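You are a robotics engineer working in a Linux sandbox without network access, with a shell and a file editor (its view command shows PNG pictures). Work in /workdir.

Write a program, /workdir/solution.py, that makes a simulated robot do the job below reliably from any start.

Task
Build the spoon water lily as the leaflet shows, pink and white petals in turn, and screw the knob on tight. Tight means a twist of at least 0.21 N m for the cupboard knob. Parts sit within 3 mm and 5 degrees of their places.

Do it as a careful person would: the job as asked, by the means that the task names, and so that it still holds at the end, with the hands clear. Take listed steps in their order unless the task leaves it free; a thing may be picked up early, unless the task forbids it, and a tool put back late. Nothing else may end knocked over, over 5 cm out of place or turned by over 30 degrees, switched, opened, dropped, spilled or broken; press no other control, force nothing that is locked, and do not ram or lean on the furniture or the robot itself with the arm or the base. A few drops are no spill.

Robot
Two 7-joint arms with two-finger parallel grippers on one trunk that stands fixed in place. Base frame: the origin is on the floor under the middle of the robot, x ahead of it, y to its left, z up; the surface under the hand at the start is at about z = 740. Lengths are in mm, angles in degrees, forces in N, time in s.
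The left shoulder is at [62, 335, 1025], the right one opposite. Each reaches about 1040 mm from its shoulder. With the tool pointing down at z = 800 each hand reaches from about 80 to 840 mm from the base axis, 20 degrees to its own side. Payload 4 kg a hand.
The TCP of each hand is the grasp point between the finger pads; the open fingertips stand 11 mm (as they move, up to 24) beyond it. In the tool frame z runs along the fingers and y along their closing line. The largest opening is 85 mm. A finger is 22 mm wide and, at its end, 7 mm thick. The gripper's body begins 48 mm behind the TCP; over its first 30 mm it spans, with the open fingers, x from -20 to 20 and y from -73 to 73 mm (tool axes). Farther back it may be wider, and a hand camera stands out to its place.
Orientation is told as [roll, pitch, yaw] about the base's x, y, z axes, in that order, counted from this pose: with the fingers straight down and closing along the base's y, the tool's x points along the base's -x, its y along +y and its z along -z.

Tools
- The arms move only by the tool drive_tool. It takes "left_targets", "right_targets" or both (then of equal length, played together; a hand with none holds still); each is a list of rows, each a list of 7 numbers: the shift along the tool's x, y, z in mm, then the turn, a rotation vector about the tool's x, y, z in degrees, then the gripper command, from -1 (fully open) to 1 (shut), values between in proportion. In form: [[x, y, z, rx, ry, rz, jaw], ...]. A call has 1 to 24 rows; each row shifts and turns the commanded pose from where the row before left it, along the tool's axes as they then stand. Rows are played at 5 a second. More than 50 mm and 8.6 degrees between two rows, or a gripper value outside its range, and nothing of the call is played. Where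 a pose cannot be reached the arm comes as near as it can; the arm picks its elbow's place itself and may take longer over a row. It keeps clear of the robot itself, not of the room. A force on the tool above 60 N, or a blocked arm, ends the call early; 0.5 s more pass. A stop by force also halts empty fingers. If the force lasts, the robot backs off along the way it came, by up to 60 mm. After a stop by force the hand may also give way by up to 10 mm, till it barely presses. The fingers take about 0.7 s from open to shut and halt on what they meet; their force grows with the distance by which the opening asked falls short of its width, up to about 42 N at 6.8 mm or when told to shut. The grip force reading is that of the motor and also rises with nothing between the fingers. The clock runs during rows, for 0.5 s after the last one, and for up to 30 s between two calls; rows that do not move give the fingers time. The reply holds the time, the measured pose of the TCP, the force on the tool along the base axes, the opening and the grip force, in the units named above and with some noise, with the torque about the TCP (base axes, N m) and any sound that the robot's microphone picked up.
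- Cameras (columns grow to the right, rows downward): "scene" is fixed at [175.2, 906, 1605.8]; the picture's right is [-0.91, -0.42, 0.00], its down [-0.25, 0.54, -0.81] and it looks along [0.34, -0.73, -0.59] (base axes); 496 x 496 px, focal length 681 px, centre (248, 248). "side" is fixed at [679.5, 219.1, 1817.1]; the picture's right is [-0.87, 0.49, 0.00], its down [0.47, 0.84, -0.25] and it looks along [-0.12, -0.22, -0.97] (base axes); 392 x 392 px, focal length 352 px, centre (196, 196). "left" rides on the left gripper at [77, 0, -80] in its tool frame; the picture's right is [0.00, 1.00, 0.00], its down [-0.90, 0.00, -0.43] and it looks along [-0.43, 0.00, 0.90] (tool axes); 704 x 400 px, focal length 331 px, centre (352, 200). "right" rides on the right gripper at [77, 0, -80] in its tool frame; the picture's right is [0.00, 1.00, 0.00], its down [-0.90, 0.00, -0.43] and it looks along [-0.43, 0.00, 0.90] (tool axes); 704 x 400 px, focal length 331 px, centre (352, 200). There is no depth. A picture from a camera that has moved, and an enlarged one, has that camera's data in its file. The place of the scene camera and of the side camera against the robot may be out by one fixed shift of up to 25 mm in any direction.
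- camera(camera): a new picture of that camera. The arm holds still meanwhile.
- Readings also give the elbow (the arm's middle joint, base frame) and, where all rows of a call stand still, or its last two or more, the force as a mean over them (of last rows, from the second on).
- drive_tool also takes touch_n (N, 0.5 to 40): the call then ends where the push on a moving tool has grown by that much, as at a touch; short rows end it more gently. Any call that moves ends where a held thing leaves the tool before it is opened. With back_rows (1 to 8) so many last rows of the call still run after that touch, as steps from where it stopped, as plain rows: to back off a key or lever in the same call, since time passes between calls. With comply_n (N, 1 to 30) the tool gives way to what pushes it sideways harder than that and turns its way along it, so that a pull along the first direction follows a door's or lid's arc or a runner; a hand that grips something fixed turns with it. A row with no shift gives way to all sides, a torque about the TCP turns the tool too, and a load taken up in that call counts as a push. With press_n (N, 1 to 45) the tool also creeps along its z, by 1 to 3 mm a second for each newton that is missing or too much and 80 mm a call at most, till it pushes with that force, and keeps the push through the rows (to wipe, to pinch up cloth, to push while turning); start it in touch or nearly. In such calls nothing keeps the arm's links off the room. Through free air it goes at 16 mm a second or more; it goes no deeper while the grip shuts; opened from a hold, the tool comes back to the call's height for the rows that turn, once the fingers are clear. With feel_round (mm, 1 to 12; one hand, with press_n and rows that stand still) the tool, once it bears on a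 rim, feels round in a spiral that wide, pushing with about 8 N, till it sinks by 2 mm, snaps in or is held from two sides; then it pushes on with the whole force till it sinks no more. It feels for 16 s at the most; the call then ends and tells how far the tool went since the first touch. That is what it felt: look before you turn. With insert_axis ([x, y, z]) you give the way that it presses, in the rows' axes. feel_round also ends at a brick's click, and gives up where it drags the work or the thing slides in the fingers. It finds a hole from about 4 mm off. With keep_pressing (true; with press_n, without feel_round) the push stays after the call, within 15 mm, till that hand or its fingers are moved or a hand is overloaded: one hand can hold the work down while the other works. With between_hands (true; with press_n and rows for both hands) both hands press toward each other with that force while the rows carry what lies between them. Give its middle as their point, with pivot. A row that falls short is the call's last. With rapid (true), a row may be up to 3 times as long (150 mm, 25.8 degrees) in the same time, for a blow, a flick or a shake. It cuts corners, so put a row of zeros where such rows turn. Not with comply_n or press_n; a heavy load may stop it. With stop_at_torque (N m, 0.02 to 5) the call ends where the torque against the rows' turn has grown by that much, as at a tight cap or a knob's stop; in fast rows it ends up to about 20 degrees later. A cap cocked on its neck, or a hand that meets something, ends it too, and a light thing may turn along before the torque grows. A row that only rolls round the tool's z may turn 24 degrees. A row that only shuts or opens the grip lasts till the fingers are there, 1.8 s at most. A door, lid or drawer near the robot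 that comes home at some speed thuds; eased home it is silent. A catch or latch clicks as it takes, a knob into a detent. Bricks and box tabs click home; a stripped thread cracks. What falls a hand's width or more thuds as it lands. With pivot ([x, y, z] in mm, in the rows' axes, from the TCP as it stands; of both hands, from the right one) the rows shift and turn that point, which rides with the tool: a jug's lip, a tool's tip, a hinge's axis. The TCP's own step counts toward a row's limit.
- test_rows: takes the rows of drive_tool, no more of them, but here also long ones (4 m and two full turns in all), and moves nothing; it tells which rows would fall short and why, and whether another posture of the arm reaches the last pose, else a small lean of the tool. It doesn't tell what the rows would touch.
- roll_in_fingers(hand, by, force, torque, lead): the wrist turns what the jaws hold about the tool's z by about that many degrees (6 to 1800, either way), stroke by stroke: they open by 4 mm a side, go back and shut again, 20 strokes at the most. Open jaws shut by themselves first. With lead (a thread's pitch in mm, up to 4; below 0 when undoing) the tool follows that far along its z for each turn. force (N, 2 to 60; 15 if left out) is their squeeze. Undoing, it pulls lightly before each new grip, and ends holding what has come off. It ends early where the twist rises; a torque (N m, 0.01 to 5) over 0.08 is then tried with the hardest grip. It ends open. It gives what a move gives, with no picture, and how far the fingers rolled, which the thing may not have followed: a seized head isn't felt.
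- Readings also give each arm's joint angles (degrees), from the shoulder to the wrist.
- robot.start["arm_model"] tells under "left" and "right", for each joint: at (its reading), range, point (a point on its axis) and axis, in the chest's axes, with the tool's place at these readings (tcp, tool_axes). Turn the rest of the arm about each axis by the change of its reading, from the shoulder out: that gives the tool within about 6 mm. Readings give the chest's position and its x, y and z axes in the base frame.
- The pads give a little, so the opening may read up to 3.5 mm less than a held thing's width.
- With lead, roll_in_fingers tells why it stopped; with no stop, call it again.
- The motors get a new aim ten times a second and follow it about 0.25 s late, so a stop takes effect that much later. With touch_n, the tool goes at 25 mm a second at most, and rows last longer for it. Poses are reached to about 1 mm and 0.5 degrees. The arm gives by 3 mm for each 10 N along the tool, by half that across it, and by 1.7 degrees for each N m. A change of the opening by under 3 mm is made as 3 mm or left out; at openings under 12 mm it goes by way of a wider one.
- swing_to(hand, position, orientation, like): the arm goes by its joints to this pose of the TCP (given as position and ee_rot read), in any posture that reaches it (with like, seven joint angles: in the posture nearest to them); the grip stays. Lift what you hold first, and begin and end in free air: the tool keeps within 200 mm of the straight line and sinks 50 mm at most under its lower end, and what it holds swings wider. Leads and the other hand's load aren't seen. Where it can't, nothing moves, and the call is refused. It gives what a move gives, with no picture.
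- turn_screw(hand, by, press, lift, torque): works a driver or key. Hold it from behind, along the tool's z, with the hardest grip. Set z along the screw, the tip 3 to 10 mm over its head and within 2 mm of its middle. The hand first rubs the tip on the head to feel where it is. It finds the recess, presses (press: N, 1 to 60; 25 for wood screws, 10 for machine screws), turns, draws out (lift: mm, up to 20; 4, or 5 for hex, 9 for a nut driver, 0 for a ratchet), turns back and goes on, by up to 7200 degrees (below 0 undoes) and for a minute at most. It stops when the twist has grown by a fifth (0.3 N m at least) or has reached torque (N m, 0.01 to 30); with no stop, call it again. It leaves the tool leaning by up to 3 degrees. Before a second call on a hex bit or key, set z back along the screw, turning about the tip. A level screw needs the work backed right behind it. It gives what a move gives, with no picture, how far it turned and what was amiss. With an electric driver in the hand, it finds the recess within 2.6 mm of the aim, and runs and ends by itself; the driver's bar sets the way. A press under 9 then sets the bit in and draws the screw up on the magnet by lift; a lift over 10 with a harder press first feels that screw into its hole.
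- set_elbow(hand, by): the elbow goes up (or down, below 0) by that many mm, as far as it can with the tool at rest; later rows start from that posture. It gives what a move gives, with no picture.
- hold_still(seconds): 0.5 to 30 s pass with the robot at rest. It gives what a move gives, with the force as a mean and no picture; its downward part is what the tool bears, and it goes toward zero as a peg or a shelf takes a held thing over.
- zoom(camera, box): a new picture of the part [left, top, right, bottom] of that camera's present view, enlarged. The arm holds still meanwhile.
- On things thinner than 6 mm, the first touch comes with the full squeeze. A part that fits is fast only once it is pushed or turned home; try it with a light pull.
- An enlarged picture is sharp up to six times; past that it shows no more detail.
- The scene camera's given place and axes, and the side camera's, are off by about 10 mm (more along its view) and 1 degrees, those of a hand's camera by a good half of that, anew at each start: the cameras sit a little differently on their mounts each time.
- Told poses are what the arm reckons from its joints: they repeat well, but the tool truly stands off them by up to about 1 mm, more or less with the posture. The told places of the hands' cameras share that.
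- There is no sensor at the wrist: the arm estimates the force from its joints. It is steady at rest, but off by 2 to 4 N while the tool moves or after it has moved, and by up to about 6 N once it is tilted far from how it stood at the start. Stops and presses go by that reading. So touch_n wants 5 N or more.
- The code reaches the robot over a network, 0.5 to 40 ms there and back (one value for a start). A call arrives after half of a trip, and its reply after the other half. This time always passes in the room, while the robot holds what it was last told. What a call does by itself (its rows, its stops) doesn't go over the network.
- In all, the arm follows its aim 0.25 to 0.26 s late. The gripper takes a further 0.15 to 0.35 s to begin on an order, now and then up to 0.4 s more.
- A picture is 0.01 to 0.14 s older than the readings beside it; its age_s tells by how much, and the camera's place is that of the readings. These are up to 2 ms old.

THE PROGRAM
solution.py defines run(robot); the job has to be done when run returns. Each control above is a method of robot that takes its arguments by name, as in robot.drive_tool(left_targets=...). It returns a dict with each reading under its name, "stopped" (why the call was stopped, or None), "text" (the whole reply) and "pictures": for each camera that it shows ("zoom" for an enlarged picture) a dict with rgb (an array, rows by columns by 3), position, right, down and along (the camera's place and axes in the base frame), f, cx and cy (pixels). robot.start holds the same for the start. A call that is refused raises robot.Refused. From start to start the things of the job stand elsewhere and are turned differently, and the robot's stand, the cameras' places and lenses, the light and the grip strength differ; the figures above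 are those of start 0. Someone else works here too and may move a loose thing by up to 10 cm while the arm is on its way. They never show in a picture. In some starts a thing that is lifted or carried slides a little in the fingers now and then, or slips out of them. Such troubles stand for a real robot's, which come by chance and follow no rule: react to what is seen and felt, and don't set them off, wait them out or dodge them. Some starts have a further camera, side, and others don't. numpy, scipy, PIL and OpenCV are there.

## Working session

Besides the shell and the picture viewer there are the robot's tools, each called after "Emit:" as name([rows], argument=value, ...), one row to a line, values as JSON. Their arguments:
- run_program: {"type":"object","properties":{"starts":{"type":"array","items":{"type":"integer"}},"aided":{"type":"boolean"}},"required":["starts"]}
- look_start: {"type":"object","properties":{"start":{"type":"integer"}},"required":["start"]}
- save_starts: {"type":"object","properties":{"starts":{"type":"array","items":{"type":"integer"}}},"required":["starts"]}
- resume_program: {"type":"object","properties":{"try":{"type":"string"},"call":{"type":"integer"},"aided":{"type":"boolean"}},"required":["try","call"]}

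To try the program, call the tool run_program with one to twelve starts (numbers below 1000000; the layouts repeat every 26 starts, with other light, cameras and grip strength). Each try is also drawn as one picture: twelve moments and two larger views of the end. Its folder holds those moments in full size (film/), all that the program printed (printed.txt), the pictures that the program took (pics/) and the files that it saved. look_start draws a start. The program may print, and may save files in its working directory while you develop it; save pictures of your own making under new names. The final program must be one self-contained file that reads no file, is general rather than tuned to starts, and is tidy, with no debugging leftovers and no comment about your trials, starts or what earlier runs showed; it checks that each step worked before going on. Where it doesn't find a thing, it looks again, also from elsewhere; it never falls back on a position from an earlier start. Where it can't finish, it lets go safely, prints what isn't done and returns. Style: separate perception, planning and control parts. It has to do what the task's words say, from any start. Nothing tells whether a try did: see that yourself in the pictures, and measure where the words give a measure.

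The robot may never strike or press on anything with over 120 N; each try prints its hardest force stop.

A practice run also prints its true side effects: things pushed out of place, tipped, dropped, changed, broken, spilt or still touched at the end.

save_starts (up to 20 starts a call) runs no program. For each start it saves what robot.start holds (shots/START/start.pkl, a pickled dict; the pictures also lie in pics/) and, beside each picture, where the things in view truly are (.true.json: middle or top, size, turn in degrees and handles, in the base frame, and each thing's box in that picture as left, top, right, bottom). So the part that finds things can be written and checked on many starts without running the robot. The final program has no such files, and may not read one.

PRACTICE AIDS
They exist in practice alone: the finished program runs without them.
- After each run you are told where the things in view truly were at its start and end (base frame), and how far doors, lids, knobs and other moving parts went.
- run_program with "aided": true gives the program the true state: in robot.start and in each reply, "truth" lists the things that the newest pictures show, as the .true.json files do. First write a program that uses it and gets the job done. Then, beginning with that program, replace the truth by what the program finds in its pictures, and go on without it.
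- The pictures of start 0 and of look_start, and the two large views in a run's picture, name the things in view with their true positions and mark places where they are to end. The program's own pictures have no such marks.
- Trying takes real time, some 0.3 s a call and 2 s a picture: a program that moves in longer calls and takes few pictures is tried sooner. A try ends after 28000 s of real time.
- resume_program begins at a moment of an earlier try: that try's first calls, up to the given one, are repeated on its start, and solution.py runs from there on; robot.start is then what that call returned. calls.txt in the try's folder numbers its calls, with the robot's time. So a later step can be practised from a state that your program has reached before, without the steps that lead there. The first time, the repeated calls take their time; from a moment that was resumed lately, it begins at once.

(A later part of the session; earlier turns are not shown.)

```bash
cd /workdir && ls && wc -l src/*.py && cat hooks.py && cat build.py
```

```text
build.py
c4.py
c5.py
c6.py
c7.py
c8.py
c9.py
cal1.py
cal2.py
cal3.py
col1.py
dev.py
e1.py
e2.py
e3.py
e4.py
e5.py
ed.py
ex1.py
ex10.py
ex11.py
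ex12.py
ex13.py
ex14.py
ex15.py
ex16.py
ex17.py
ex18.py
ex2.py
ex3.py
ex4.py
ex5.py
ex5lib.py
ex6.py
ex7.py
ex8.py
ex9.py
exb.py
exlib.py
grip1.py
hm.py
hooks.py
lg.py
log.txt
m1.py
m2.py
m3.py
m4.py
m5.py
m6.py
mont.py
p0.py
p1.py
p2.py
p3.py
pics
q1.py
q2.py
q3.py
q4.py
runs
s1.py
s2.py
s3.py
s4.py
s5.py
s6.py
s7.py
s8.py
s9.py
shape1.py
shape2.py
shape3.py
shape4.py
shots
showlog.py
sk.py
solution.py
src
src_043
st.py
start0
sv.py
t1.py
t2.py
truth.py
u1.py
u10.py
u11.py
u2.py
u3.py
u4.py
u5.py
u6.py
u7.py
u8.py
u9.py
v
w1.py
w2.py
w3.py
w4.py
w5.py
w6.py
w7.py
wm.py
x1.py
   191 src/a_geometry.py
   144 src/b_models.py
   233 src/c_fit.py
   343 src/d_find.py
    99 src/d_world.py
    92 src/e_arm.py
   595 src/f_plan.py
    80 src/f_route.py
   154 src/g_hand.py
   463 src/h_skills.py
   125 src/i_job.py
  2519 total
import pickle,time,os,traceback,builtins,zlib,base64
_S=pickle.loads(zlib.decompress(base64.b64decode(_RESUME))) if _RESUME else None
np.set_printoptions(precision=2,suppress=True,linewidth=200)
_STOP=10**9
_LOG=open('log.txt','w'); _T={'calls':_S['calls'] if _S else 0,'job':None,'n':0,'fit':None}
def _log(*a):
    j=_T['job']; builtins.print(f"[{_T['calls']} {j.hand.readings['time_s'] if j else 0:.0f}s]",*a,file=_LOG,flush=True)
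def print(*a): _log('PRINT',*a); builtins.print(f"[{_T['calls']}]",*[str(x)[:110] for x in a])
def _pd(p): return f"{p[:3,3].round(1)} yaw{heading(p[:,0]):.1f} tilt{tilt_of(p):.1f}"
class _Robot:
    def __init__(s,r):
        s._r=r; s.start=dict(r.start); s.Refused=r.Refused
        if _S: s.start.update(arm_model=_S['start']['arm_model'],pictures={n:{**p,'rgb':np.zeros((400,704,3),np.uint8)} for n,p in _S['start']['pictures'].items()}); s.start={**_S['start'],**s.start}; s.start.update(r.hold_still(seconds=0.5) if 'left_position' not in r.start else {}) 
        _T['start']={**{k:v for k,v in s.start.items() if k not in('pictures','truth')},'pictures':{n:{a:b for a,b in p.items() if a!='rgb'} for n,p in s.start['pictures'].items() if n in('left','right')}}
    def __getattr__(s,n):
        def f(**k):
            try: r=getattr(s._r,n)(**k)
            except s.Refused as e:
                h=_T['job'].hand; _log('   REFUSED',n,e,'from',h.posture,h.pose[:3,3],{a:np.array(b) for a,b in k.items() if a in('like','position','orientation')},'other',[(o.posture,o.pose[:3,3]) for o in _T['job'].hands.values() if o is not h]); raise
            _T['calls']+=1
            hp=r.get('hardest press of base, trunk or arm so far',_T.get('hp'))
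            if hp!=_T.get('hp'):
                _T['hp']=hp; print('PRESS',hp,n); _log('   PRESS',hp,n,{a:np.array(b) for a,b in k.items() if a in('like','position','orientation')},'before',_T.get('last'),'now',[(r.get(h+'_joint angles'),r.get(h+'_position'),r.get(h+'_elbow')) for h in('left','right')])
            _T['last']=[(r.get(h+'_joint angles'),r.get(h+'_position')) for h in('left','right')]
            if _T['calls']>_STOP: raise SystemExit
            if r.get('stopped') or 'sound' in str(list(r)) or n=='roll_in_fingers' or 'feel_round' in k:
                h=_T['job'].hand.name; _log('   call',n,{a:b for a,b in k.items() if a in('touch_n','press_n','feel_round','stop_at_torque')},'stopped:',str(r.get('stopped')).replace('the force on the tool changed by as much as was asked','touch').split('; the commanded')[0],{a:b for a,b in r.items() if not a.startswith(('left','right','chest')) and not a.startswith(('stopped','hardest')) and a not in('text','pictures','time_s','truth')},r.get(h+'_position'),r.get(h+'_force'),r.get(h+'_width'),r.get(h+'_ft_torque'))
            return r
        return f
def _draw(view,solid,pose,tag):
    img=view.rgb[:,:,::-1].copy(); l,d,o,t=solid.visible_edges(place(inverse(pose),view.eye),1.5); P=place(pose,l)
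    for u in view.project(P[view.shows(P)]): cv2.circle(img,(int(u[0]*16),int(u[1]*16)),10,(0,255,0),-1,cv2.LINE_AA,4)
    os.makedirs('fit',exist_ok=True); cv2.imwrite(f"fit_{_T['calls']:04d}_{tag}.jpg",img,[1,80])
_fs,_bf=fit_solid,best_fit
def fit_solid(solid,pose,views,*a,**k):
    f=_fs(solid,pose,views,*a,**k); _T['fit']=(solid,views[-1],f); return f
def best_fit(solid,poses,views,*a,**k):
    f=_bf(solid,poses,views,*a,**k); _T['fit']=(solid,views[-1],f); return f
def _wrap(cls,name,before=None,after=None,pic=False):
    old=getattr(cls,name)
    def f(s,*a,**k):
        b=before(s,*a,**k) if before else None; t=time.process_time()
        try: r=old(s,*a,**k)
        except Setback:
            if pic and _T['fit']: so,v,ft=_T['fit']; _draw(v,so,ft.pose,name+'_FAIL'); _log('  ',name,'FAIL score %.2f n%d'%(ft.score,ft.count),_pd(ft.pose))
            raise
        sc=''
        if pic: so,v,ft=_T['fit']; sc='score %.2f n%d'%(ft.score,ft.count); _draw(v,so,ft.pose,name)
        if after: _log('  ',name,after(s,b,r,*a,**k),sc,'cpu%.0f'%(time.process_time()-t) if time.process_time()-t>3 else '')
        return r
    setattr(cls,name,f)
def _dd(a,b): d=inverse(a)@b; return f"d={d[:3,3]} r={rotation_vector(d).round(1)}"
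def _gd(g,T): u=-g.tool[:3,2]; return 'pitch%.0f roll%.0f w%.0f lean%.0f'%(np.degrees(np.arctan2(u[0],u[2])),np.degrees(np.arcsin(u[1])),g.width,angle_between(T[:3,2],-Z))
def _state(j):
    w=j.world; pickle.dump({'fixed':[(t.kind,t.pose,t.score) for t in w.fixed],'loose':[(t.kind,t.pose,t.score) for t in w.loose],'lily':[(t.kind,t.pose,t.score) for t in w.lily],'H':w.ground.heights.astype(np.int16),'E':w.ground.edges,'mounts':{n:h.mount for n,h in j.hands.items()},'hand':j.hand.name,'start':_T['start']},open(f"state_{_T['calls']:04d}.pkl",'wb'))
_wrap(Job,'reach_for',lambda s,p:(_log('TAKE',p.hand,p.thing.kind,_pd(p.thing.pose),_gd(p.grasp,p.thing.pose@p.grasp.tool),'direct' if p.direct else 'DRAG' if p.pull is not None else 'RELAY' if p.seats else 'CLEAR','slot',p.seats[0].slot if p.seats else None,'cost %.1f'%p.cost),_state(s)))
_wrap(Job,'take',None,lambda s,b,r,p:f'width {s.hand.opening}')
_wrap(Job,'drag',None,lambda s,b,r,p:f'pull {p.pull}')
_wrap(Job,'lose',lambda s,t,why:_log('   LOSE',t.kind,_pd(t.pose),'opening',s.hand.opening))
_wrap(Job,'let_go',lambda s,r:s.hand.pose@s.world.held.pose,lambda s,b,r,*a:_pd(b))
_wrap(Job,'recover',lambda s:(_state(s),_log('   at',s.hand.name,s.hand.posture.round(),s.hand.pose[:3,3].round(),'open',s.hand.opening)))
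_rv=World.review
def _review(w,views):
    old=list(w.loose); P={t:t.pose for t in old}; _rv(w,views)
    ch=[f'-{t.kind} {_pd(t.pose)}' for t in old if t not in w.loose]+[f'+{t.kind} {_pd(t.pose)} s{t.score:.2f}' for t in w.loose if t not in old]+[f'~{t.kind} {_dd(P[t],t.pose)}' for t in w.loose if t in old and t.pose is not P[t]]
    if ch and len(views)<6: _log('   review','; '.join(ch))
World.review=_review
_wrap(Job,'close_in',lambda s,t,g:t.pose,lambda s,b,r,t,g:_dd(b,t.pose),True)
_wrap(Job,'check_hold',lambda s:(s.world.held.pose,s.firm),lambda s,b,r:_dd(b[0],s.world.held.pose)+(' UNFIRM' if b[1] and not s.firm else ''),True)
_wrap(Job,'measure_base',lambda s,t,*a:t.pose,lambda s,b,r,t,*a:_dd(b,t.pose),True)
_wrap(Job,'insert',None,lambda s,b,r,seat:'slot %s lean %.0f '%(r.slot,angle_between(s.hand.pose[:3,2],-Z))+_dd(r.pose,s.hand.pose@s.world.held.pose)+f' F={s.hand.force}')
_wrap(Job,'confirm',None,lambda s,b,r,t,seat:_dd(seat.pose,_T['fit'][2].pose),True)
_wrap(Job,'calibrate_on',None,lambda s,b,r,t:f'{t.kind} {_pd(t.pose)} {r} {_dd(CAMERA_MOUNT,s.hand.mount)} miss {_T.get("miss")}')
_fm=fit_mount
def fit_mount(m): r=_fm(m); _T['miss']=(len(m),round(r[1],2)); return r
_wrap(Job,'survey',None,lambda s,b,r:f'missing {s.world.missing()}')
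_wrap(Job,'look_over',None,lambda s,b,r,p,*a:f'{p.round()} {s.world.missing()}')
_wrap(Job,'tighten',lambda s:s.hand.pose,lambda s,b,r:f'{r:.3f} {_dd(b,s.hand.pose)}')
_wrap(Job,'find_lily',lambda s:s.world.crown.pose,lambda s,b,r:_dd(b,s.world.crown.pose),True)
_init=Job.__init__
def _i(s,r):
    _init(s,r); _T['job']=s
    if _S:
        w=s.world; w.fixed,w.loose,w.lily=([Thing(*t) for t in _S[k]] for k in('fixed','loose','lily')); w.ground.heights=_S['H'].astype(np.float32); w.ground.edges=_S['E']; w.ground.walls=_S['E'][_S['E'][:,2]<-450]
        for n,h in s.hands.items(): h.mount=_S['mounts'][n]
        s.hand=s.hands[_S['hand']]
Job.__init__=_i
_run=run
def run(robot):
    try: _run(_Robot(robot))
    except Exception: _log(traceback.format_exc()); raise
    finally: _state(_T['job']); _log('END cpu %.0f'%time.process_time())
import sys,glob,pickle,base64,zlib,re
src=''.join(open(f).read() for f in sorted(glob.glob('/workdir/src/*.py')))
extra=''
st=[a for a in sys.argv[1:] if a.endswith('.pkl')]
if len(sys.argv)>1:
    blob=None
    if st:
        S=pickle.load(open(st[0],'rb')); S['calls']=int(re.findall(r'state_(\d+)',st[0])[0])
        blob=base64.b64encode(zlib.compress(pickle.dumps(S))).decode()
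    extra=f'\n\n_RESUME={blob!r}\n'
open('/workdir/solution.py','w').write(src+extra+''.join('\n\n'+open(f).read() for f in sys.argv[1:] if f.endswith('.py')))
compile(open('/workdir/solution.py').read(),'s','exec')
```

```bash
cd /workdir && cat src/a_geometry.py src/b_models.py
```

```text
import collections
import contextlib
import functools
import itertools
from dataclasses import dataclass, field, replace

import cv2
import numpy as np
from scipy.optimize import least_squares, linear_sum_assignment
from scipy.spatial import ConvexHull
from scipy.spatial.transform import Rotation

# ======================================================================================
# Geometry: poses are 4 x 4 matrices, lengths are in mm, angles in degrees
# ======================================================================================

X, Y, Z = np.eye(3)
TOOL_DOWN = np.diag([-1.0, 1.0, -1.0, 1.0])


def unit(v):
    return v / np.maximum(np.linalg.norm(v, axis=-1, keepdims=True), 1e-9)


def frame(rotation=np.eye(3), origin=(0, 0, 0)):
    pose = np.eye(4)
    pose[:3, :3], pose[:3, 3] = rotation, origin
    return pose


def shift(*xyz):
    return frame(origin=np.ravel(xyz))


def turn(axis, angle=1.0):
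    """Turn about an axis by an angle, or by a rotation vector alone."""
    return frame(Rotation.from_rotvec(np.asarray(axis, float) * angle, degrees=True).as_matrix())


def raised(pose, height):
    return shift(0, 0, height) @ pose


def inverse(pose):
    return frame(pose[:3, :3].T, -pose[:3, :3].T @ pose[:3, 3])


def place(pose, points):
    return np.asarray(points, float) @ pose[:3, :3].T + pose[:3, 3]


def rotation_vector(pose):
    return Rotation.from_matrix(pose[:3, :3]).as_rotvec(degrees=True)


def angle_between(a, b):
    return float(np.degrees(np.arccos(np.clip(unit(a) @ unit(b), -1, 1))))


def heading(v):
    return float(np.degrees(np.arctan2(v[1], v[0])))


def wrap(angle, period=360.0):
    return (angle + period / 2) % period - period / 2


def tilt_of(pose):
    return angle_between(pose[:3, 2], Z)


def blend(a, b, share):
    """The pose that share of the way from a to b."""
    pose = a @ turn(rotation_vector(inverse(a) @ b), share)
    pose[:3, 3] = a[:3, 3] + share * (b[:3, 3] - a[:3, 3])
    return pose


def pose_from_reading(position, angles):
    return frame(Rotation.from_euler("xyz", angles, degrees=True).as_matrix(), position) @ TOOL_DOWN


def reading_from_pose(pose):
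    angles = Rotation.from_matrix((pose @ TOOL_DOWN)[:3, :3]).as_euler("xyz", degrees=True)
    return pose[:3, 3].tolist(), angles.tolist()


def ring(radius, z, count=32):
    angles = np.linspace(0, 2 * np.pi, count, endpoint=False)
    return np.c_[radius * np.cos(angles), radius * np.sin(angles), np.full(count, float(z))]


def corners(xs, ys, zs):
    return np.array(list(itertools.product(xs, ys, zs)), float)


def along_segments(starts, ends, spacing):
    """Evenly spread points on segments, and for each the number of its segment."""
    lengths = np.linalg.norm(ends - starts, axis=1)
    reach = np.r_[0, np.cumsum(lengths)]
    at = np.arange(spacing / 2, reach[-1], spacing)
    index = np.searchsorted(reach, at) - 1
    share = (at - reach[index]) / lengths[index]
    return starts[index] + share[:, None] * (ends - starts)[index], index


class Convex:
    """A convex piece of a solid. Its tag tells what its edges look like; None hides them."""

    def __init__(self, points, tag=None, crease=50.0):
        hull = ConvexHull(points)
        self.tag = tag
        self.points = hull.points[hull.vertices]
        self.planes = np.unique(hull.equations.round(5), axis=0)
        self.middle = (self.points.min(0) + self.points.max(0)) / 2
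        self.radius = np.linalg.norm(self.points - self.middle, axis=1).max()
        face, corner = np.nonzero(hull.neighbors > np.arange(len(hull.neighbors))[:, None])
        sides = np.stack([hull.equations[face], hull.equations[hull.neighbors[face, corner]]], 1)
        bend = np.einsum("ij,ij->i", sides[:, 0, :3], sides[:, 1, :3])
        real = bend < 0.99999
        self.starts = hull.points[hull.simplices[face, (corner + 1) % 3]][real]
        self.ends = hull.points[hull.simplices[face, (corner + 2) % 3]][real]
        self.sides, self.sharp = sides[real], bend[real] < np.cos(np.radians(crease))

    def edges_seen_from(self, eye):
        """Masks of the outline's edges and of the sharp edges that face the eye."""
        facing = self.sides[..., :3] @ eye + self.sides[..., 3] > 0
        return facing[:, 0] != facing[:, 1], facing.all(1) & self.sharp

    def hides(self, points, eye, grow=0.0):
        """Whether the line of sight from each point to the eye passes through this piece."""
        at_point = points @ self.planes[:, :3].T + self.planes[:, 3] - grow
        at_eye = self.planes[:, :3] @ eye + self.planes[:, 3] - grow
        with np.errstate(divide="ignore", invalid="ignore"):
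            share = at_point / (at_point - at_eye)
        enters = np.where(at_point > 0, np.where(at_eye > 0, 2.0, share), 0.0).max(1)
        leaves = np.where((at_point <= 0) & (at_eye > 0), share, 1.0).min(1)
        return enters < leaves

    def distance(self, points):
        """A lower bound of each point's distance from the piece; below 0 inside it."""
        return (points @ self.planes[:, :3].T + self.planes[:, 3]).max(-1)


@dataclass
class Mark:
    """A closed line on a flat face, running anticlockwise about the face's normal."""
    line: np.ndarray
    tag: str = "hole"
    normal: np.ndarray = field(default_factory=lambda: Z)


class Solid:
    """A rigid thing: convex pieces and the marks on them."""

    def __init__(self, pieces, marks=()):
        self.pieces, self.marks = list(pieces), list(marks)
        self.points = np.vstack([piece.points for piece in self.pieces])
        self.middle = (self.points.min(0) + self.points.max(0)) / 2
        self.radius = np.linalg.norm(self.points - self.middle, axis=1).max()

    def hides(self, points, eye, grow=0.0):
        return np.any([piece.hides(points, eye, grow) for piece in self.pieces], axis=0)

    def distance(self, points):
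        return np.min([piece.distance(points) for piece in self.pieces], axis=0)

    def visible_edges(self, eye, spacing):
        """Points on the edges that the eye sees: place, direction, outward side and tag."""
        groups = []
        for piece in self.pieces:
            if piece.tag:
                for chosen, tag in zip(piece.edges_seen_from(eye), (piece.tag, "crease")):
                    if chosen.any():
                        outward = piece.sides[chosen, :, :3].sum(1)
                        groups.append((piece.starts[chosen], piece.ends[chosen], outward, tag, piece))
        for mark in self.marks:
            if unit(eye - mark.line[0]) @ mark.normal > 0.15:
                ends = np.roll(mark.line, -1, axis=0)
                groups.append((mark.line, ends, np.cross(ends - mark.line, mark.normal), mark.tag, None))
        found = [(np.zeros((0, 3)),) * 3 + (np.zeros(0, str),)]
        for starts, ends, outward, tag, owner in groups:
            points, index = along_segments(starts, ends, spacing * (0.6 if owner is None else 1.0))
            seen = np.ones(len(points), bool)
            for piece in self.pieces:
                if piece is not owner:
                    seen &= ~piece.hides(points, eye, -0.05 if owner is None else 0.05)
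            index = index[seen]
            found.append((points[seen], unit(ends - starts)[index], unit(outward)[index],
                          np.full(len(index), tag)))
        return tuple(np.concatenate(column) for column in zip(*found))


# ======================================================================================
# Shapes of the parts and of the hand
# ======================================================================================

def lathe(profile, tag=None, count=32, crease=170.0):
    return Convex(np.vstack([ring(radius, z, count) for radius, z in profile]), tag, crease)


def slot_mark(pose, width):
    """The mouth of a slot whose long side runs along the y axis of the pose."""
    return Mark(place(pose, np.array([[-1, -1, 0], [1, -1, 0], [1, 1, 0], [-1, 1, 0]]) * [1.8, width / 2, 0]))


class Hub(Solid):
    """A wooden disc with a ring of slots and a boss. The origin is in its bottom face."""

    FACE = 20.0

    def __init__(self, radius, boss, height, slots, slot_radius, slot_width):
        self.height, self.boss = height, boss
        self.slots = [turn(Z, 360 / slots * k) @ shift(slot_radius, 0, self.FACE) for k in range(slots)]
        super().__init__(
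            [lathe([(radius - 1, 0), (radius, 1), (radius, self.FACE - 1), (radius - 1, self.FACE)], "wood"),
             lathe([(boss, 1), (boss, height - 1), (boss - 1, height)], "wood")],
            [slot_mark(slot, slot_width) for slot in self.slots] + [Mark(ring(3.5, height, 24))])


class Spoon(Solid):
    """A spoon as it stands in a slot: the origin is the tang's tip, z runs up the tang and
    the bowl lies toward +x."""

    RISE, THICK = 13.5, 2.8

    def __init__(self, colour, width, bend, stem, waist, bowl):
        (waist_at, waist_width), (bowl_at, length, breadth, depth, proud) = waist, bowl
        self.colour, self.width, self.bend, self.bowl_size = colour, width, bend, (length, breadth)
        self.stem = shift(0, 0, bend) @ turn(Y, -self.RISE)
        self.bowl = self.stem @ shift(bowl_at + length / 2, 0, proud)
        wide, thick = [-width / 2, width / 2], [-self.THICK / 2, self.THICK / 2]
        narrow = [-waist_width / 2, waist_width / 2]
        tang = np.vstack([corners([-0.5, 0.5], [1.6 - width / 2, width / 2 - 1.6], [0]),
                          corners(thick, wide, [2.7, bend - 1.0]),
                          place(self.stem, corners([0.8, 1.4], wide, thick[1:]))])
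        root = np.vstack([corners([1.1], wide, thick), corners([waist_at + 0.2], narrow, thick)])
        neck = np.vstack([corners([stem], wide, thick), corners([waist_at - 0.2], narrow, thick)])
        egg = ring(1, 0, 28)
        egg[:, 1] *= 1 - 0.15 * egg[:, 0]
        egg *= [length / 2, breadth / 2, 0]
        shell = [egg] + [egg * share - [0, 0, 1.5 + depth * (1 - share ** 2)] for share in (1, 0.75, 0.4)]
        super().__init__([Convex(tang, "steel"), Convex(place(self.stem, root), "steel"),
                          Convex(place(self.stem, neck), "steel"),
                          Convex(place(self.bowl, np.vstack(shell)), colour)])


def rack_solid(length, columns, pitch, slot_width):
    places = [shift(x, (k - (columns - 1) / 2) * pitch, RACK_HEIGHT) for k in range(columns) for x in (-12, 12)]
    block = corners([-40, 40], [-length / 2, length / 2], [0, RACK_HEIGHT])
    return Solid([Convex(block, "grey")], [slot_mark(pose, slot_width) for pose in places])


def tin_solid():
    """A fluted wall round a floor with a hole."""
    rim = ring(1, TIN_HEIGHT, 160)
    rim[:, :2] *= 56.0 + 1.1 * np.cos(np.linspace(0, 40 * np.pi, 160, endpoint=False))[:, None]
    stave = [(r, side * r * 0.268, z) for r, z in ((42, 0), (43, 0), (52, 15.3), (53, 15.3)) for side in (-1, 1)]
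    wall = [Convex(place(turn(Z, angle), stave)) for angle in range(0, 360, 30)]
    marks = [Mark(rim, "green"), Mark(ring(43.2, TIN_FLOOR, 48), "plain"), Mark(ring(3.5, TIN_FLOOR, 24), "plain")]
    return Solid(wall + [lathe([(43, 0), (43, TIN_FLOOR - 0.2)], count=12)], marks)


def knob_solid():
    """Eight lobes on a short foot."""
    profile = [(7.6, 6), (16.1, 11.8), (16.2, 19.5), (11.6, 24.8), (2, KNOB_HEIGHT)]
    bar = np.vstack([ring(radius, z, 24) * [1, 0.62, 1] for radius, z in profile])
    return Solid([Convex(place(turn(Z, angle), bar), "orange", 170) for angle in np.arange(22.5, 180, 45)]
                 + [lathe([(9, 0), (9, 1.6), (6.5, 6.5)], "orange")])


def leaflet_solid():
    """A leaning board on a prop. The origin is under the middle of its lower edge."""
    board = place(shift(0, 0, 9) @ turn(Y, 31), corners([0, 2], [-210, 210], [0, 297]))
    prop = np.vstack([board + [3, 0, -2], corners([5, 190], [-210, 210], [0, 7])]) * [1, 0.995, 1]
    return Solid([Convex(board, "paper", 170), Convex(prop)])


TABLE = 740.0
ROOM = np.array([[100.0, -900.0], [1100.0, 900.0]])
ROD_TOP, STAND_SEAT, RACK_HEIGHT = 111.0, 22.0, 22.5
TIN_FLOOR, TIN_HEIGHT, DISC_HEIGHT, KNOB_HEIGHT = 2.0, 16.0, 12.3, 26.0

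SOUP_SPOON = dict(width=10.0, bend=20.0, stem=28.6, waist=(15.5, 7.1), bowl=(25.5, 55.8, 37.6, 7.5, 1.0))
SHAPES = {
    "stand": Solid([lathe([(59.7, 0), (59.7, 10.5), (56.4, 13)], "black", 48), lathe([(25, 2), (25, STAND_SEAT)]),
                    lathe([(3, 5), (3, ROD_TOP - 1.2), (1.8, ROD_TOP)], "steel", 12)]),
    "tin": tin_solid(),
    "large hub": Hub(38.0, 15.0, 32.0, 8, 30.0, 11.0),
    "small hub": Hub(28.0, 12.0, 43.0, 6, 20.0, 9.0),
    "disc": Solid([lathe([(26, 0), (26, DISC_HEIGHT - 1.1), (24.9, DISC_HEIGHT)], "yellow", 48)],
                  [Mark(ring(3.5, DISC_HEIGHT, 24), "plain")]),
    "knob": knob_solid(),
    "pink spoon": Spoon("pink", **SOUP_SPOON),
    "white spoon": Spoon("white", **SOUP_SPOON),
    "teaspoon": Spoon("purple", 8.0, 19.3, 20.9, (11.8, 5.6), (18.0, 41.5, 27.9, 5.3, 0.7)),
    "long rack": rack_solid(230, 4, 60, 11),
    "short rack": rack_solid(146, 3, 52, 9),
    "leaflet": leaflet_solid(),
    "finished lily": Solid([lathe([(112, 0), (112, 70), (26, 130)])]),
}

CAMERA_MOUNT = shift(77, 0, -80) @ turn(Y, -25.4) @ turn(Z, 90)
WIDEST = 85.0


def fingertip(opening):
    """How far the fingertips stand beyond the TCP; they swing forward as they close."""
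    return float(np.sqrt(57.5 ** 2 - (opening / 2 - 5.6) ** 2) - 33.0)


def prism(half_depth, outline):
    return np.array([(x, y, z) for x in (-half_depth, half_depth) for y, z in outline], float)


@functools.cache
def fingers_solid(opening):
    inner, tip = opening / 2, fingertip(opening)
    swing = opening / WIDEST
    one_side = [corners([-11, 11], [inner, inner + 7], [tip - 38, tip]),
                prism(8, [(inner + 6, tip - 7), (inner + 10, tip - 7), (inner + 13, tip - 15),
                          (inner + 13, tip - 40), (inner + 6, tip - 40)]),
                prism(15, [(inner + 1, tip - 38), (inner + 14, tip - 36), (inner + 33, tip - 41),
                           (65 + 5 * swing, -58 - 25 * swing), (58 + 5 * swing, -72 - 21 * swing), (30, -88)]),
                prism(20, [(inner + 2, tip - 50), (inner + 13, tip - 44), (20, -84), (7, -78)])]
    return Solid([Convex(points * [1, side, 1]) for points in one_side for side in (-1, 1)])


HAND_BODY = Solid([
    Convex(prism(15, [(-17, -48), (17, -48), (-42, -80), (42, -80), (-36, -97), (36, -97)])),
    lathe([(40, -96), (40, -260)], count=12), lathe([(45, -250), (62, -290), (62, -330), (45, -360)], count=12),
    Convex(corners([-56, -30], [-17, 17], [-119, -78])),
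    Convex(place(CAMERA_MOUNT, corners([-20, 20], [-15, 15], [-29, -3]))),
    Convex(np.vstack([corners([35], [-8, 8], [-125, -113]), corners([72], [-8, 8], [-109, -97])])),
    Convex(corners([30, 81], [-46, 46], [-161, -135]))])
```

```bash
cd /workdir && cat src/c_fit.py src/d_world.py
```

```text
# ======================================================================================
# Perception: pictures, and solids fitted to their edges
# ======================================================================================

TONES = np.array([[1 / 3, 1, 0.5], [1 / 3, -1, 0.5], [1 / 3, 0, -1]], np.float32)  # light, red, yellow


class View:
    """A picture of a hand camera, with the tool's pose and the fingers that stand before the lens."""

    def __init__(self, picture, tool, mount, fingers=None):
        self.rgb = picture["rgb"]
        self.focal = float(picture["f"])
        self.centre = np.array([picture["cx"], picture["cy"]]) - 0.5
        self.size = np.array(self.rgb.shape[1::-1])
        self.tool, self.mount = tool, mount
        self.smooth = cv2.GaussianBlur(self.rgb.astype(np.float32), (0, 0), 0.9) + 12.0
        self.fingers = fingers

    @property
    def camera(self):
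        return self.tool @ self.mount

    @property
    def eye(self):
        return self.camera[:3, 3]

    def project(self, points):
        local = place(inverse(self.camera), points)
        return local[..., :2] / np.maximum(local[..., 2:], 1.0) * self.focal + self.centre

    def rays(self, pixels):
        flat = (np.asarray(pixels, float) - self.centre) / self.focal
        return np.concatenate([flat, np.ones_like(flat[..., :1])], -1) @ self.camera[:3, :3].T

    def at_height(self, pixels, z):
        rays = self.rays(pixels)
        return self.eye + rays * (z - self.eye[2]) / np.minimum(rays[..., 2:], -1e-3)

    def scale_at(self, point):
        """Pixels per mm."""
        return self.focal / max((point - self.eye) @ self.camera[:3, 2], 1.0)

    def frames(self, points):
        pixels = self.project(points)
        return ((pixels > 3) & (pixels < self.size - 4)).all(-1)

    def free_of_fingers(self):
        mask = np.ones(self.rgb.shape[:2], np.uint8)
        for piece in self.fingers.pieces:
            grown = piece.points + 2 * np.sign(piece.points - piece.middle)
            pixels = np.clip(self.project(place(self.tool, grown)), -1e5, 1e5).astype(np.int32)
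            cv2.fillConvexPoly(mask, cv2.convexHull(pixels), 0)
        return mask

    def overlooks(self, points):
        """A quick test whether points far below the fingers are in the picture."""
        columns, rows = np.moveaxis(np.clip(self.project(points), 0, self.size - 1).astype(int), -1, 0)
        return self.frames(points) & (self.free_of_fingers[rows, columns] > 0)

    def shows(self, points, others=(), grow=1.0):
        """Whether each point is in the picture, with neither the fingers nor others before it."""
        seen = self.frames(points)
        for solid, pose in [*([(self.fingers, self.tool)] if self.fingers else []), *others]:
            back = inverse(pose)
            if seen.any():
                seen[seen] = ~solid.hides(place(back, points[seen]), place(back, self.eye), grow)
        return seen

    def sample(self, pixels):
        pixels = pixels.astype(np.float32)
        return cv2.remap(self.smooth, pixels[..., 0], pixels[..., 1], cv2.INTER_LINEAR,
                         borderMode=cv2.BORDER_REPLICATE)

    def tones(self, points):
        """Light, red and yellow at rows and columns of points."""
        return np.log(self.sample(self.project(points))) @ TONES

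    def shows_wood(self, points):
        """Whether rows and columns of points have the table's colour, or what glare leaves of it."""
        light, red, yellow = (self.tones(points) - self.table_tones).transpose(2, 0, 1)
        r, g, b = self.sample(self.project(points)).transpose(2, 0, 1)
        return (((np.abs(red) < 0.1) & (-0.12 < yellow) & (yellow < 0.22) & (light > -1.2))
                | ((r > 260) & (g > 235) & (0.7 * g < b) & (b < 0.96 * g)))

    def table_tones(self):
        """The wooden table is the largest of the yellowish areas."""
        tones = np.log(self.smooth[::8, ::8]).reshape(-1, 3) @ TONES
        order = np.argsort(tones[:, 2])
        return np.median(tones[order[int(0.55 * len(order)):int(0.9 * len(order))]], axis=0)


def sharpened(picture, tiles):
    """One large picture from enlargements of the parts of a picture, lit as that picture is."""
    side = round(len(tiles) ** 0.5)
    rough = cv2.resize(picture["rgb"], None, fx=side, fy=side).astype(np.float32)
    parts = [part for row in np.vsplit(rough, side) for part in np.hsplit(row, side)]
    for part, tile in zip(parts, tiles):
        fine = tile["rgb"].astype(np.float32)
        part[:] = fine * (cv2.GaussianBlur(part, (0, 0), 8) + 1) / (cv2.GaussianBlur(fine, (0, 0), 8) + 1)
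    return {"rgb": np.clip(rough, 0, 255).astype(np.uint8), **{key: picture[key] * side for key in ("f", "cx", "cy")}}


def edge_strength(tags, slopes):
    """How much a change of (brightness, redness, yellowness), going outward, suits each tag."""
    light, red, yellow = slopes.transpose(2, 0, 1)
    plain = np.sqrt(light ** 2 + 2 * red ** 2 + 2 * yellow ** 2)
    suited = {
        "hole": 0.6 * light,
        "pink": 0.7 * yellow - 1.3 * red,
        "purple": 0.8 * yellow - 0.4 * red,
        "white": np.maximum(1.6 * yellow - 0.5 * light, -light),
        "green": red,
        "orange": -0.8 * red - 0.6 * yellow,
        "yellow": -yellow,
        "wood": np.maximum(-2.5 * red - 1.5 * yellow, 0.5 * plain),
        "black": 0.5 * light + yellow,
    }
    strength = plain
    for tag in set(tags) & set(suited):
        strength = np.where((tags == tag)[:, None], np.maximum(suited[tag], 0), strength)
    return strength


class Edges:
    """A solid's visible edge points in one view, and the picture's edges found across each."""

    CHOICES = 4

    def __init__(self, view, solid, pose, reach, others=(), spacing=1.5):
        local, direction, outward, tags = solid.visible_edges(place(inverse(pose), view.eye), spacing)
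        seen = view.shows(place(pose, local), others)
        self.view, self.local, self.tags = view, local[seen], tags[seen]
        self.scale = view.scale_at(place(pose, solid.middle))
        self.pixels = view.project(place(pose, self.local))
        run = view.project(place(pose, self.local + 0.1 * direction[seen])) - self.pixels
        self.normals = unit(run[:, ::-1] * [1, -1])
        out = view.project(place(pose, self.local + 0.1 * outward[seen])) - self.pixels
        self.normals *= np.where((out * self.normals).sum(1) < 0, -1, 1)[:, None]
        self.offsets = self.weights = np.zeros((0, self.CHOICES))
        if len(self.local):
            self.search(int(np.clip(reach * self.scale, 4, 70)))

    def search(self, reach):
        steps = np.arange(-reach - 2, reach + 3)
        lines = self.pixels[:, None] + steps[None, :, None] * self.normals[:, None]
        beside = self.normals[:, None, ::-1] * [1, -1]
        profile = sum(self.view.sample(lines + k * beside) for k in (-1.5, 0, 1.5)) / 3
        level = cv2.blur(profile, (13, 1), borderType=cv2.BORDER_REPLICATE)[:, 1:-1]
        strength = edge_strength(self.tags, (profile[:, 2:] - profile[:, :-2]) / (2 * level) @ TONES)
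        before, here, after = strength[:, :-2], strength[:, 1:-1], strength[:, 2:]
        peaks = np.where((here > before) & (here >= after), here, 0)
        exact = steps[2:-2] + 0.5 * (before - after) / np.minimum(before - 2 * here + after, -1e-9)
        best = np.argsort(-peaks, axis=1)[:, :self.CHOICES]
        power = np.take_along_axis(peaks, best, 1) ** 2
        self.offsets = np.where(power > 0, np.take_along_axis(exact, best, 1), 0) / self.scale
        self.weights = power / (power + 0.03 ** 2) * np.sqrt(power / (power.max(1, keepdims=True) + 1e-9))

    def travel(self, pose):
        """How far each point has moved across its edge, in mm, if the solid has this pose."""
        return ((self.view.project(place(pose, self.local)) - self.pixels) * self.normals).sum(1) / self.scale

    def pull(self, travel, blur):
        """For each point the gap to the edge that it most likely belongs to, and the trust in it."""
        gaps = self.offsets - travel[:, None]
        odds = self.weights * np.exp(-0.5 * (gaps / max(blur, 0.7 / self.scale)) ** 2)
        total = odds.sum(1)
        return (odds * gaps).sum(1) / (total + 1e-9), total / (total + 0.15)


@dataclass
class Fit:
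    pose: np.ndarray
    score: float                # share of the visible edge points that lie on an edge
    count: int
    shares: dict                # that share for each tag


def nudged(pose, pivot, step):
    """The pose shifted by step[:3] and turned by step[3:] about a point of it, in its own axes."""
    return pose @ shift(pivot + step[:3]) @ turn(step[3:]) @ shift(-pivot)


def fit_solid(solid, pose, views, slack, blurs=(3.0, 1.5, 0.7, 0.3), others=(), spacing=1.5):
    """Moves a solid onto the edges in the views. Slack is the doubt about the first pose:
    three shifts and three turns in the solid's own axes."""
    step, probes = np.zeros(6), np.eye(6) * 0.01
    stiffness = np.diag(1 / np.square(slack))
    for blur in blurs:
        now = nudged(pose, solid.middle, step)
        edges = [Edges(view, solid, now, 3 * blur + 0.5, others, spacing) for view in views]
        slopes = np.vstack([np.stack([e.travel(nudged(pose, solid.middle, step + probe)) / 0.01
                                      for probe in probes], 1) for e in edges])
        for _ in range(5):
            now = nudged(pose, solid.middle, step)
            gaps, trust = np.hstack([e.pull(e.travel(now), blur) for e in edges])
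            weighted = slopes.T * trust / (2 * blur) ** 2
            step = step + np.linalg.solve(weighted @ slopes + stiffness, weighted @ gaps - stiffness @ step)
    pose = nudged(pose, solid.middle, step)
    trust = np.hstack([e.pull(e.travel(pose), blurs[-1])[1] for e in edges])
    tags = np.hstack([e.tags for e in edges])
    shares = {tag: float(trust[tags == tag].mean()) for tag in set(tags)}
    return Fit(pose, float(trust.sum() / (len(trust) + 5)), len(trust), shares)


def best_fit(solid, poses, views, slack, blurs=(3.0, 1.5, 0.7, 0.3), others=(), finalists=3, doubt=lambda pose: 0):
    """The best fit from many first guesses: all are tried roughly, the best few finely."""
    def merit(fit):
        return fit.score - doubt(fit.pose)

    spacing = max(solid.radius / 25, 1.0)
    rough = [fit_solid(solid, pose, views, slack, blurs[:2], others, 2 * spacing) for pose in poses]
    return max((fit_solid(solid, fit.pose, views, slack, blurs[1:], others, spacing)
                for fit in sorted(rough, key=merit)[-finalists:]), key=merit)


def fit_mount(marks):
    """Where the camera truly sits on the hand, and the largest miss of that fit. Each mark is a pose
    of the tool, and where one and the same point then lay in the camera's frame."""
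    def mount(x):
        return CAMERA_MOUNT @ shift(x[:3]) @ turn(x[3:6])

    def misses(x):
        gaps = [(place(inverse(tool @ mount(x)), x[6:]) - seen, unit(seen)) for tool, seen in marks]
        return np.concatenate([gap - 0.8 * (gap @ depth) * depth for gap, depth in gaps])

    first = np.r_[np.zeros(6), place(marks[0][0] @ CAMERA_MOUNT, marks[0][1])]
    best = least_squares(lambda x: np.r_[misses(x) / 0.2, x[:6] / [4, 4, 8, 0.6, 0.6, 0.6]], first).x
    return mount(best), np.abs(misses(best)).max()


# ======================================================================================
# Perception: what is known of the table
# ======================================================================================

class World:
    """The loose things, the lily as far as it is built, and what else stands in the way."""

    def __init__(self):
        self.fixed, self.loose, self.lily, self.ground = [], [], [], Ground()
        self.held = None        # the thing in the fingers, in the tool's frame
        self.vanished = []      # things that a new look did not find at their places
        self.moved = collections.defaultdict(lambda: np.zeros(3))       # how far the hands have moved each kind

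    @property
    def things(self):
        return self.fixed + self.loose + self.lily

    @property
    def crown(self):
        """The topmost of the parts on the rod."""
        return [thing for thing in self.lily if "spoon" not in thing.kind][-1]

    def others(self, *things):
        return [thing for thing in self.things if thing not in things]

    def lying(self, *kinds):
        return [thing for thing in self.loose if thing.kind in kinds]

    def built(self, *kinds):
        return [thing for thing in self.lily if thing.kind in kinds]

    def forget(self, thing):
        self.loose = [other for other in self.loose if other is not thing]

    def missing(self):
        known = [thing.kind for thing in [*self.things, self.held] if thing]
        return [kind for kind, looks in LOOKS.items() if known.count(kind) < looks.count]

    def survey(self, views):
        """Takes in views that cover the whole table."""
        self.fixed = find_leaflet(views) or self.fixed
        self.review(views)
        self.ground.measure(views, self.things)

    def review(self, views):
        """Follows the things in new views: forgets those that have left, and adds those newly seen."""
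        if self.lily and self.seen_at(self.crown, views) is None:
            self.follow_lily(views)
        for thing in list(self.loose):
            pose = self.seen_at(thing, views)
            if pose is None:
                self.loose.remove(thing)
                self.vanished.append(thing)
            elif gap_between(thing, pose) > 4:
                thing.pose = settled(thing.kind, pose)
        kinds = self.missing()
        if kinds:
            found = [(thing, view) for view in views for thing, view in sightings(view, kinds, self.things)
                     if not self.may_deceive(thing)]
            for thing in merged(found, views, self.things):
                self.loose.append(thing)
                self.ground.explain(thing)

    def may_deceive(self, thing):
        """Whether a doubtful sighting is at a place where such sightings have come to nothing."""
        return thing.score < SURE and sum(other.kind == thing.kind and np.linalg.norm(other.centre - thing.centre) < 60
                                          for other in self.vanished) > 2

    def seen_at(self, thing, views):
        """A thing's pose as far as the views tell, or None if it is no longer at its place."""
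        others = as_obstacles(self.others(thing))
        views = [view for view in views if view.shows(thing.points, others).mean() > 0.8]
        if not views:
            return thing.pose
        fit = fit_solid(thing.solid, thing.pose, views, lying_slack(thing, 1.5), (2, 1.2, 0.9), others, 2.0)
        return fit.pose if fit.score > 0.4 and gap_between(thing, fit.pose) < 7 else None

    def follow_lily(self, views, load=()):
        """Looks for the lily round its last place; returns whether it is found."""
        crown = self.crown
        spots = [spot for spot, _ in TopView(views, crown.centre[2]).spot(crown.kind)
                 if np.linalg.norm(spot - crown.centre) < 140]
        guesses = [shift(spot - crown.centre) @ crown.pose @ turn(Z, angle - LOOKS[crown.kind].turns[-1] / 2)
                   for spot in spots[:3] for angle in LOOKS[crown.kind].turns]
        fit = best_fit(crown.solid, [crown.pose, *guesses], views, lying_slack(crown, 4), (5, 2, 1.2, 0.8),
                       [*as_obstacles(self.others(*self.lily)), *load])
        if fit.score > FOUND:
            self.move_lily(crown, fit.pose)
        return fit.score > FOUND

    def move_lily(self, part, pose):
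        """The lily follows one of its parts to a new place; a hub's petals also turn with it."""
        turned = pose @ inverse(part.pose)
        moved = shift((pose - part.pose)[:3, 3])
        for thing in self.lily:
            rides = thing is part or ("spoon" in thing.kind and hub_for(thing.kind) == part.kind)
            thing.pose = (turned if rides else moved) @ thing.pose
```

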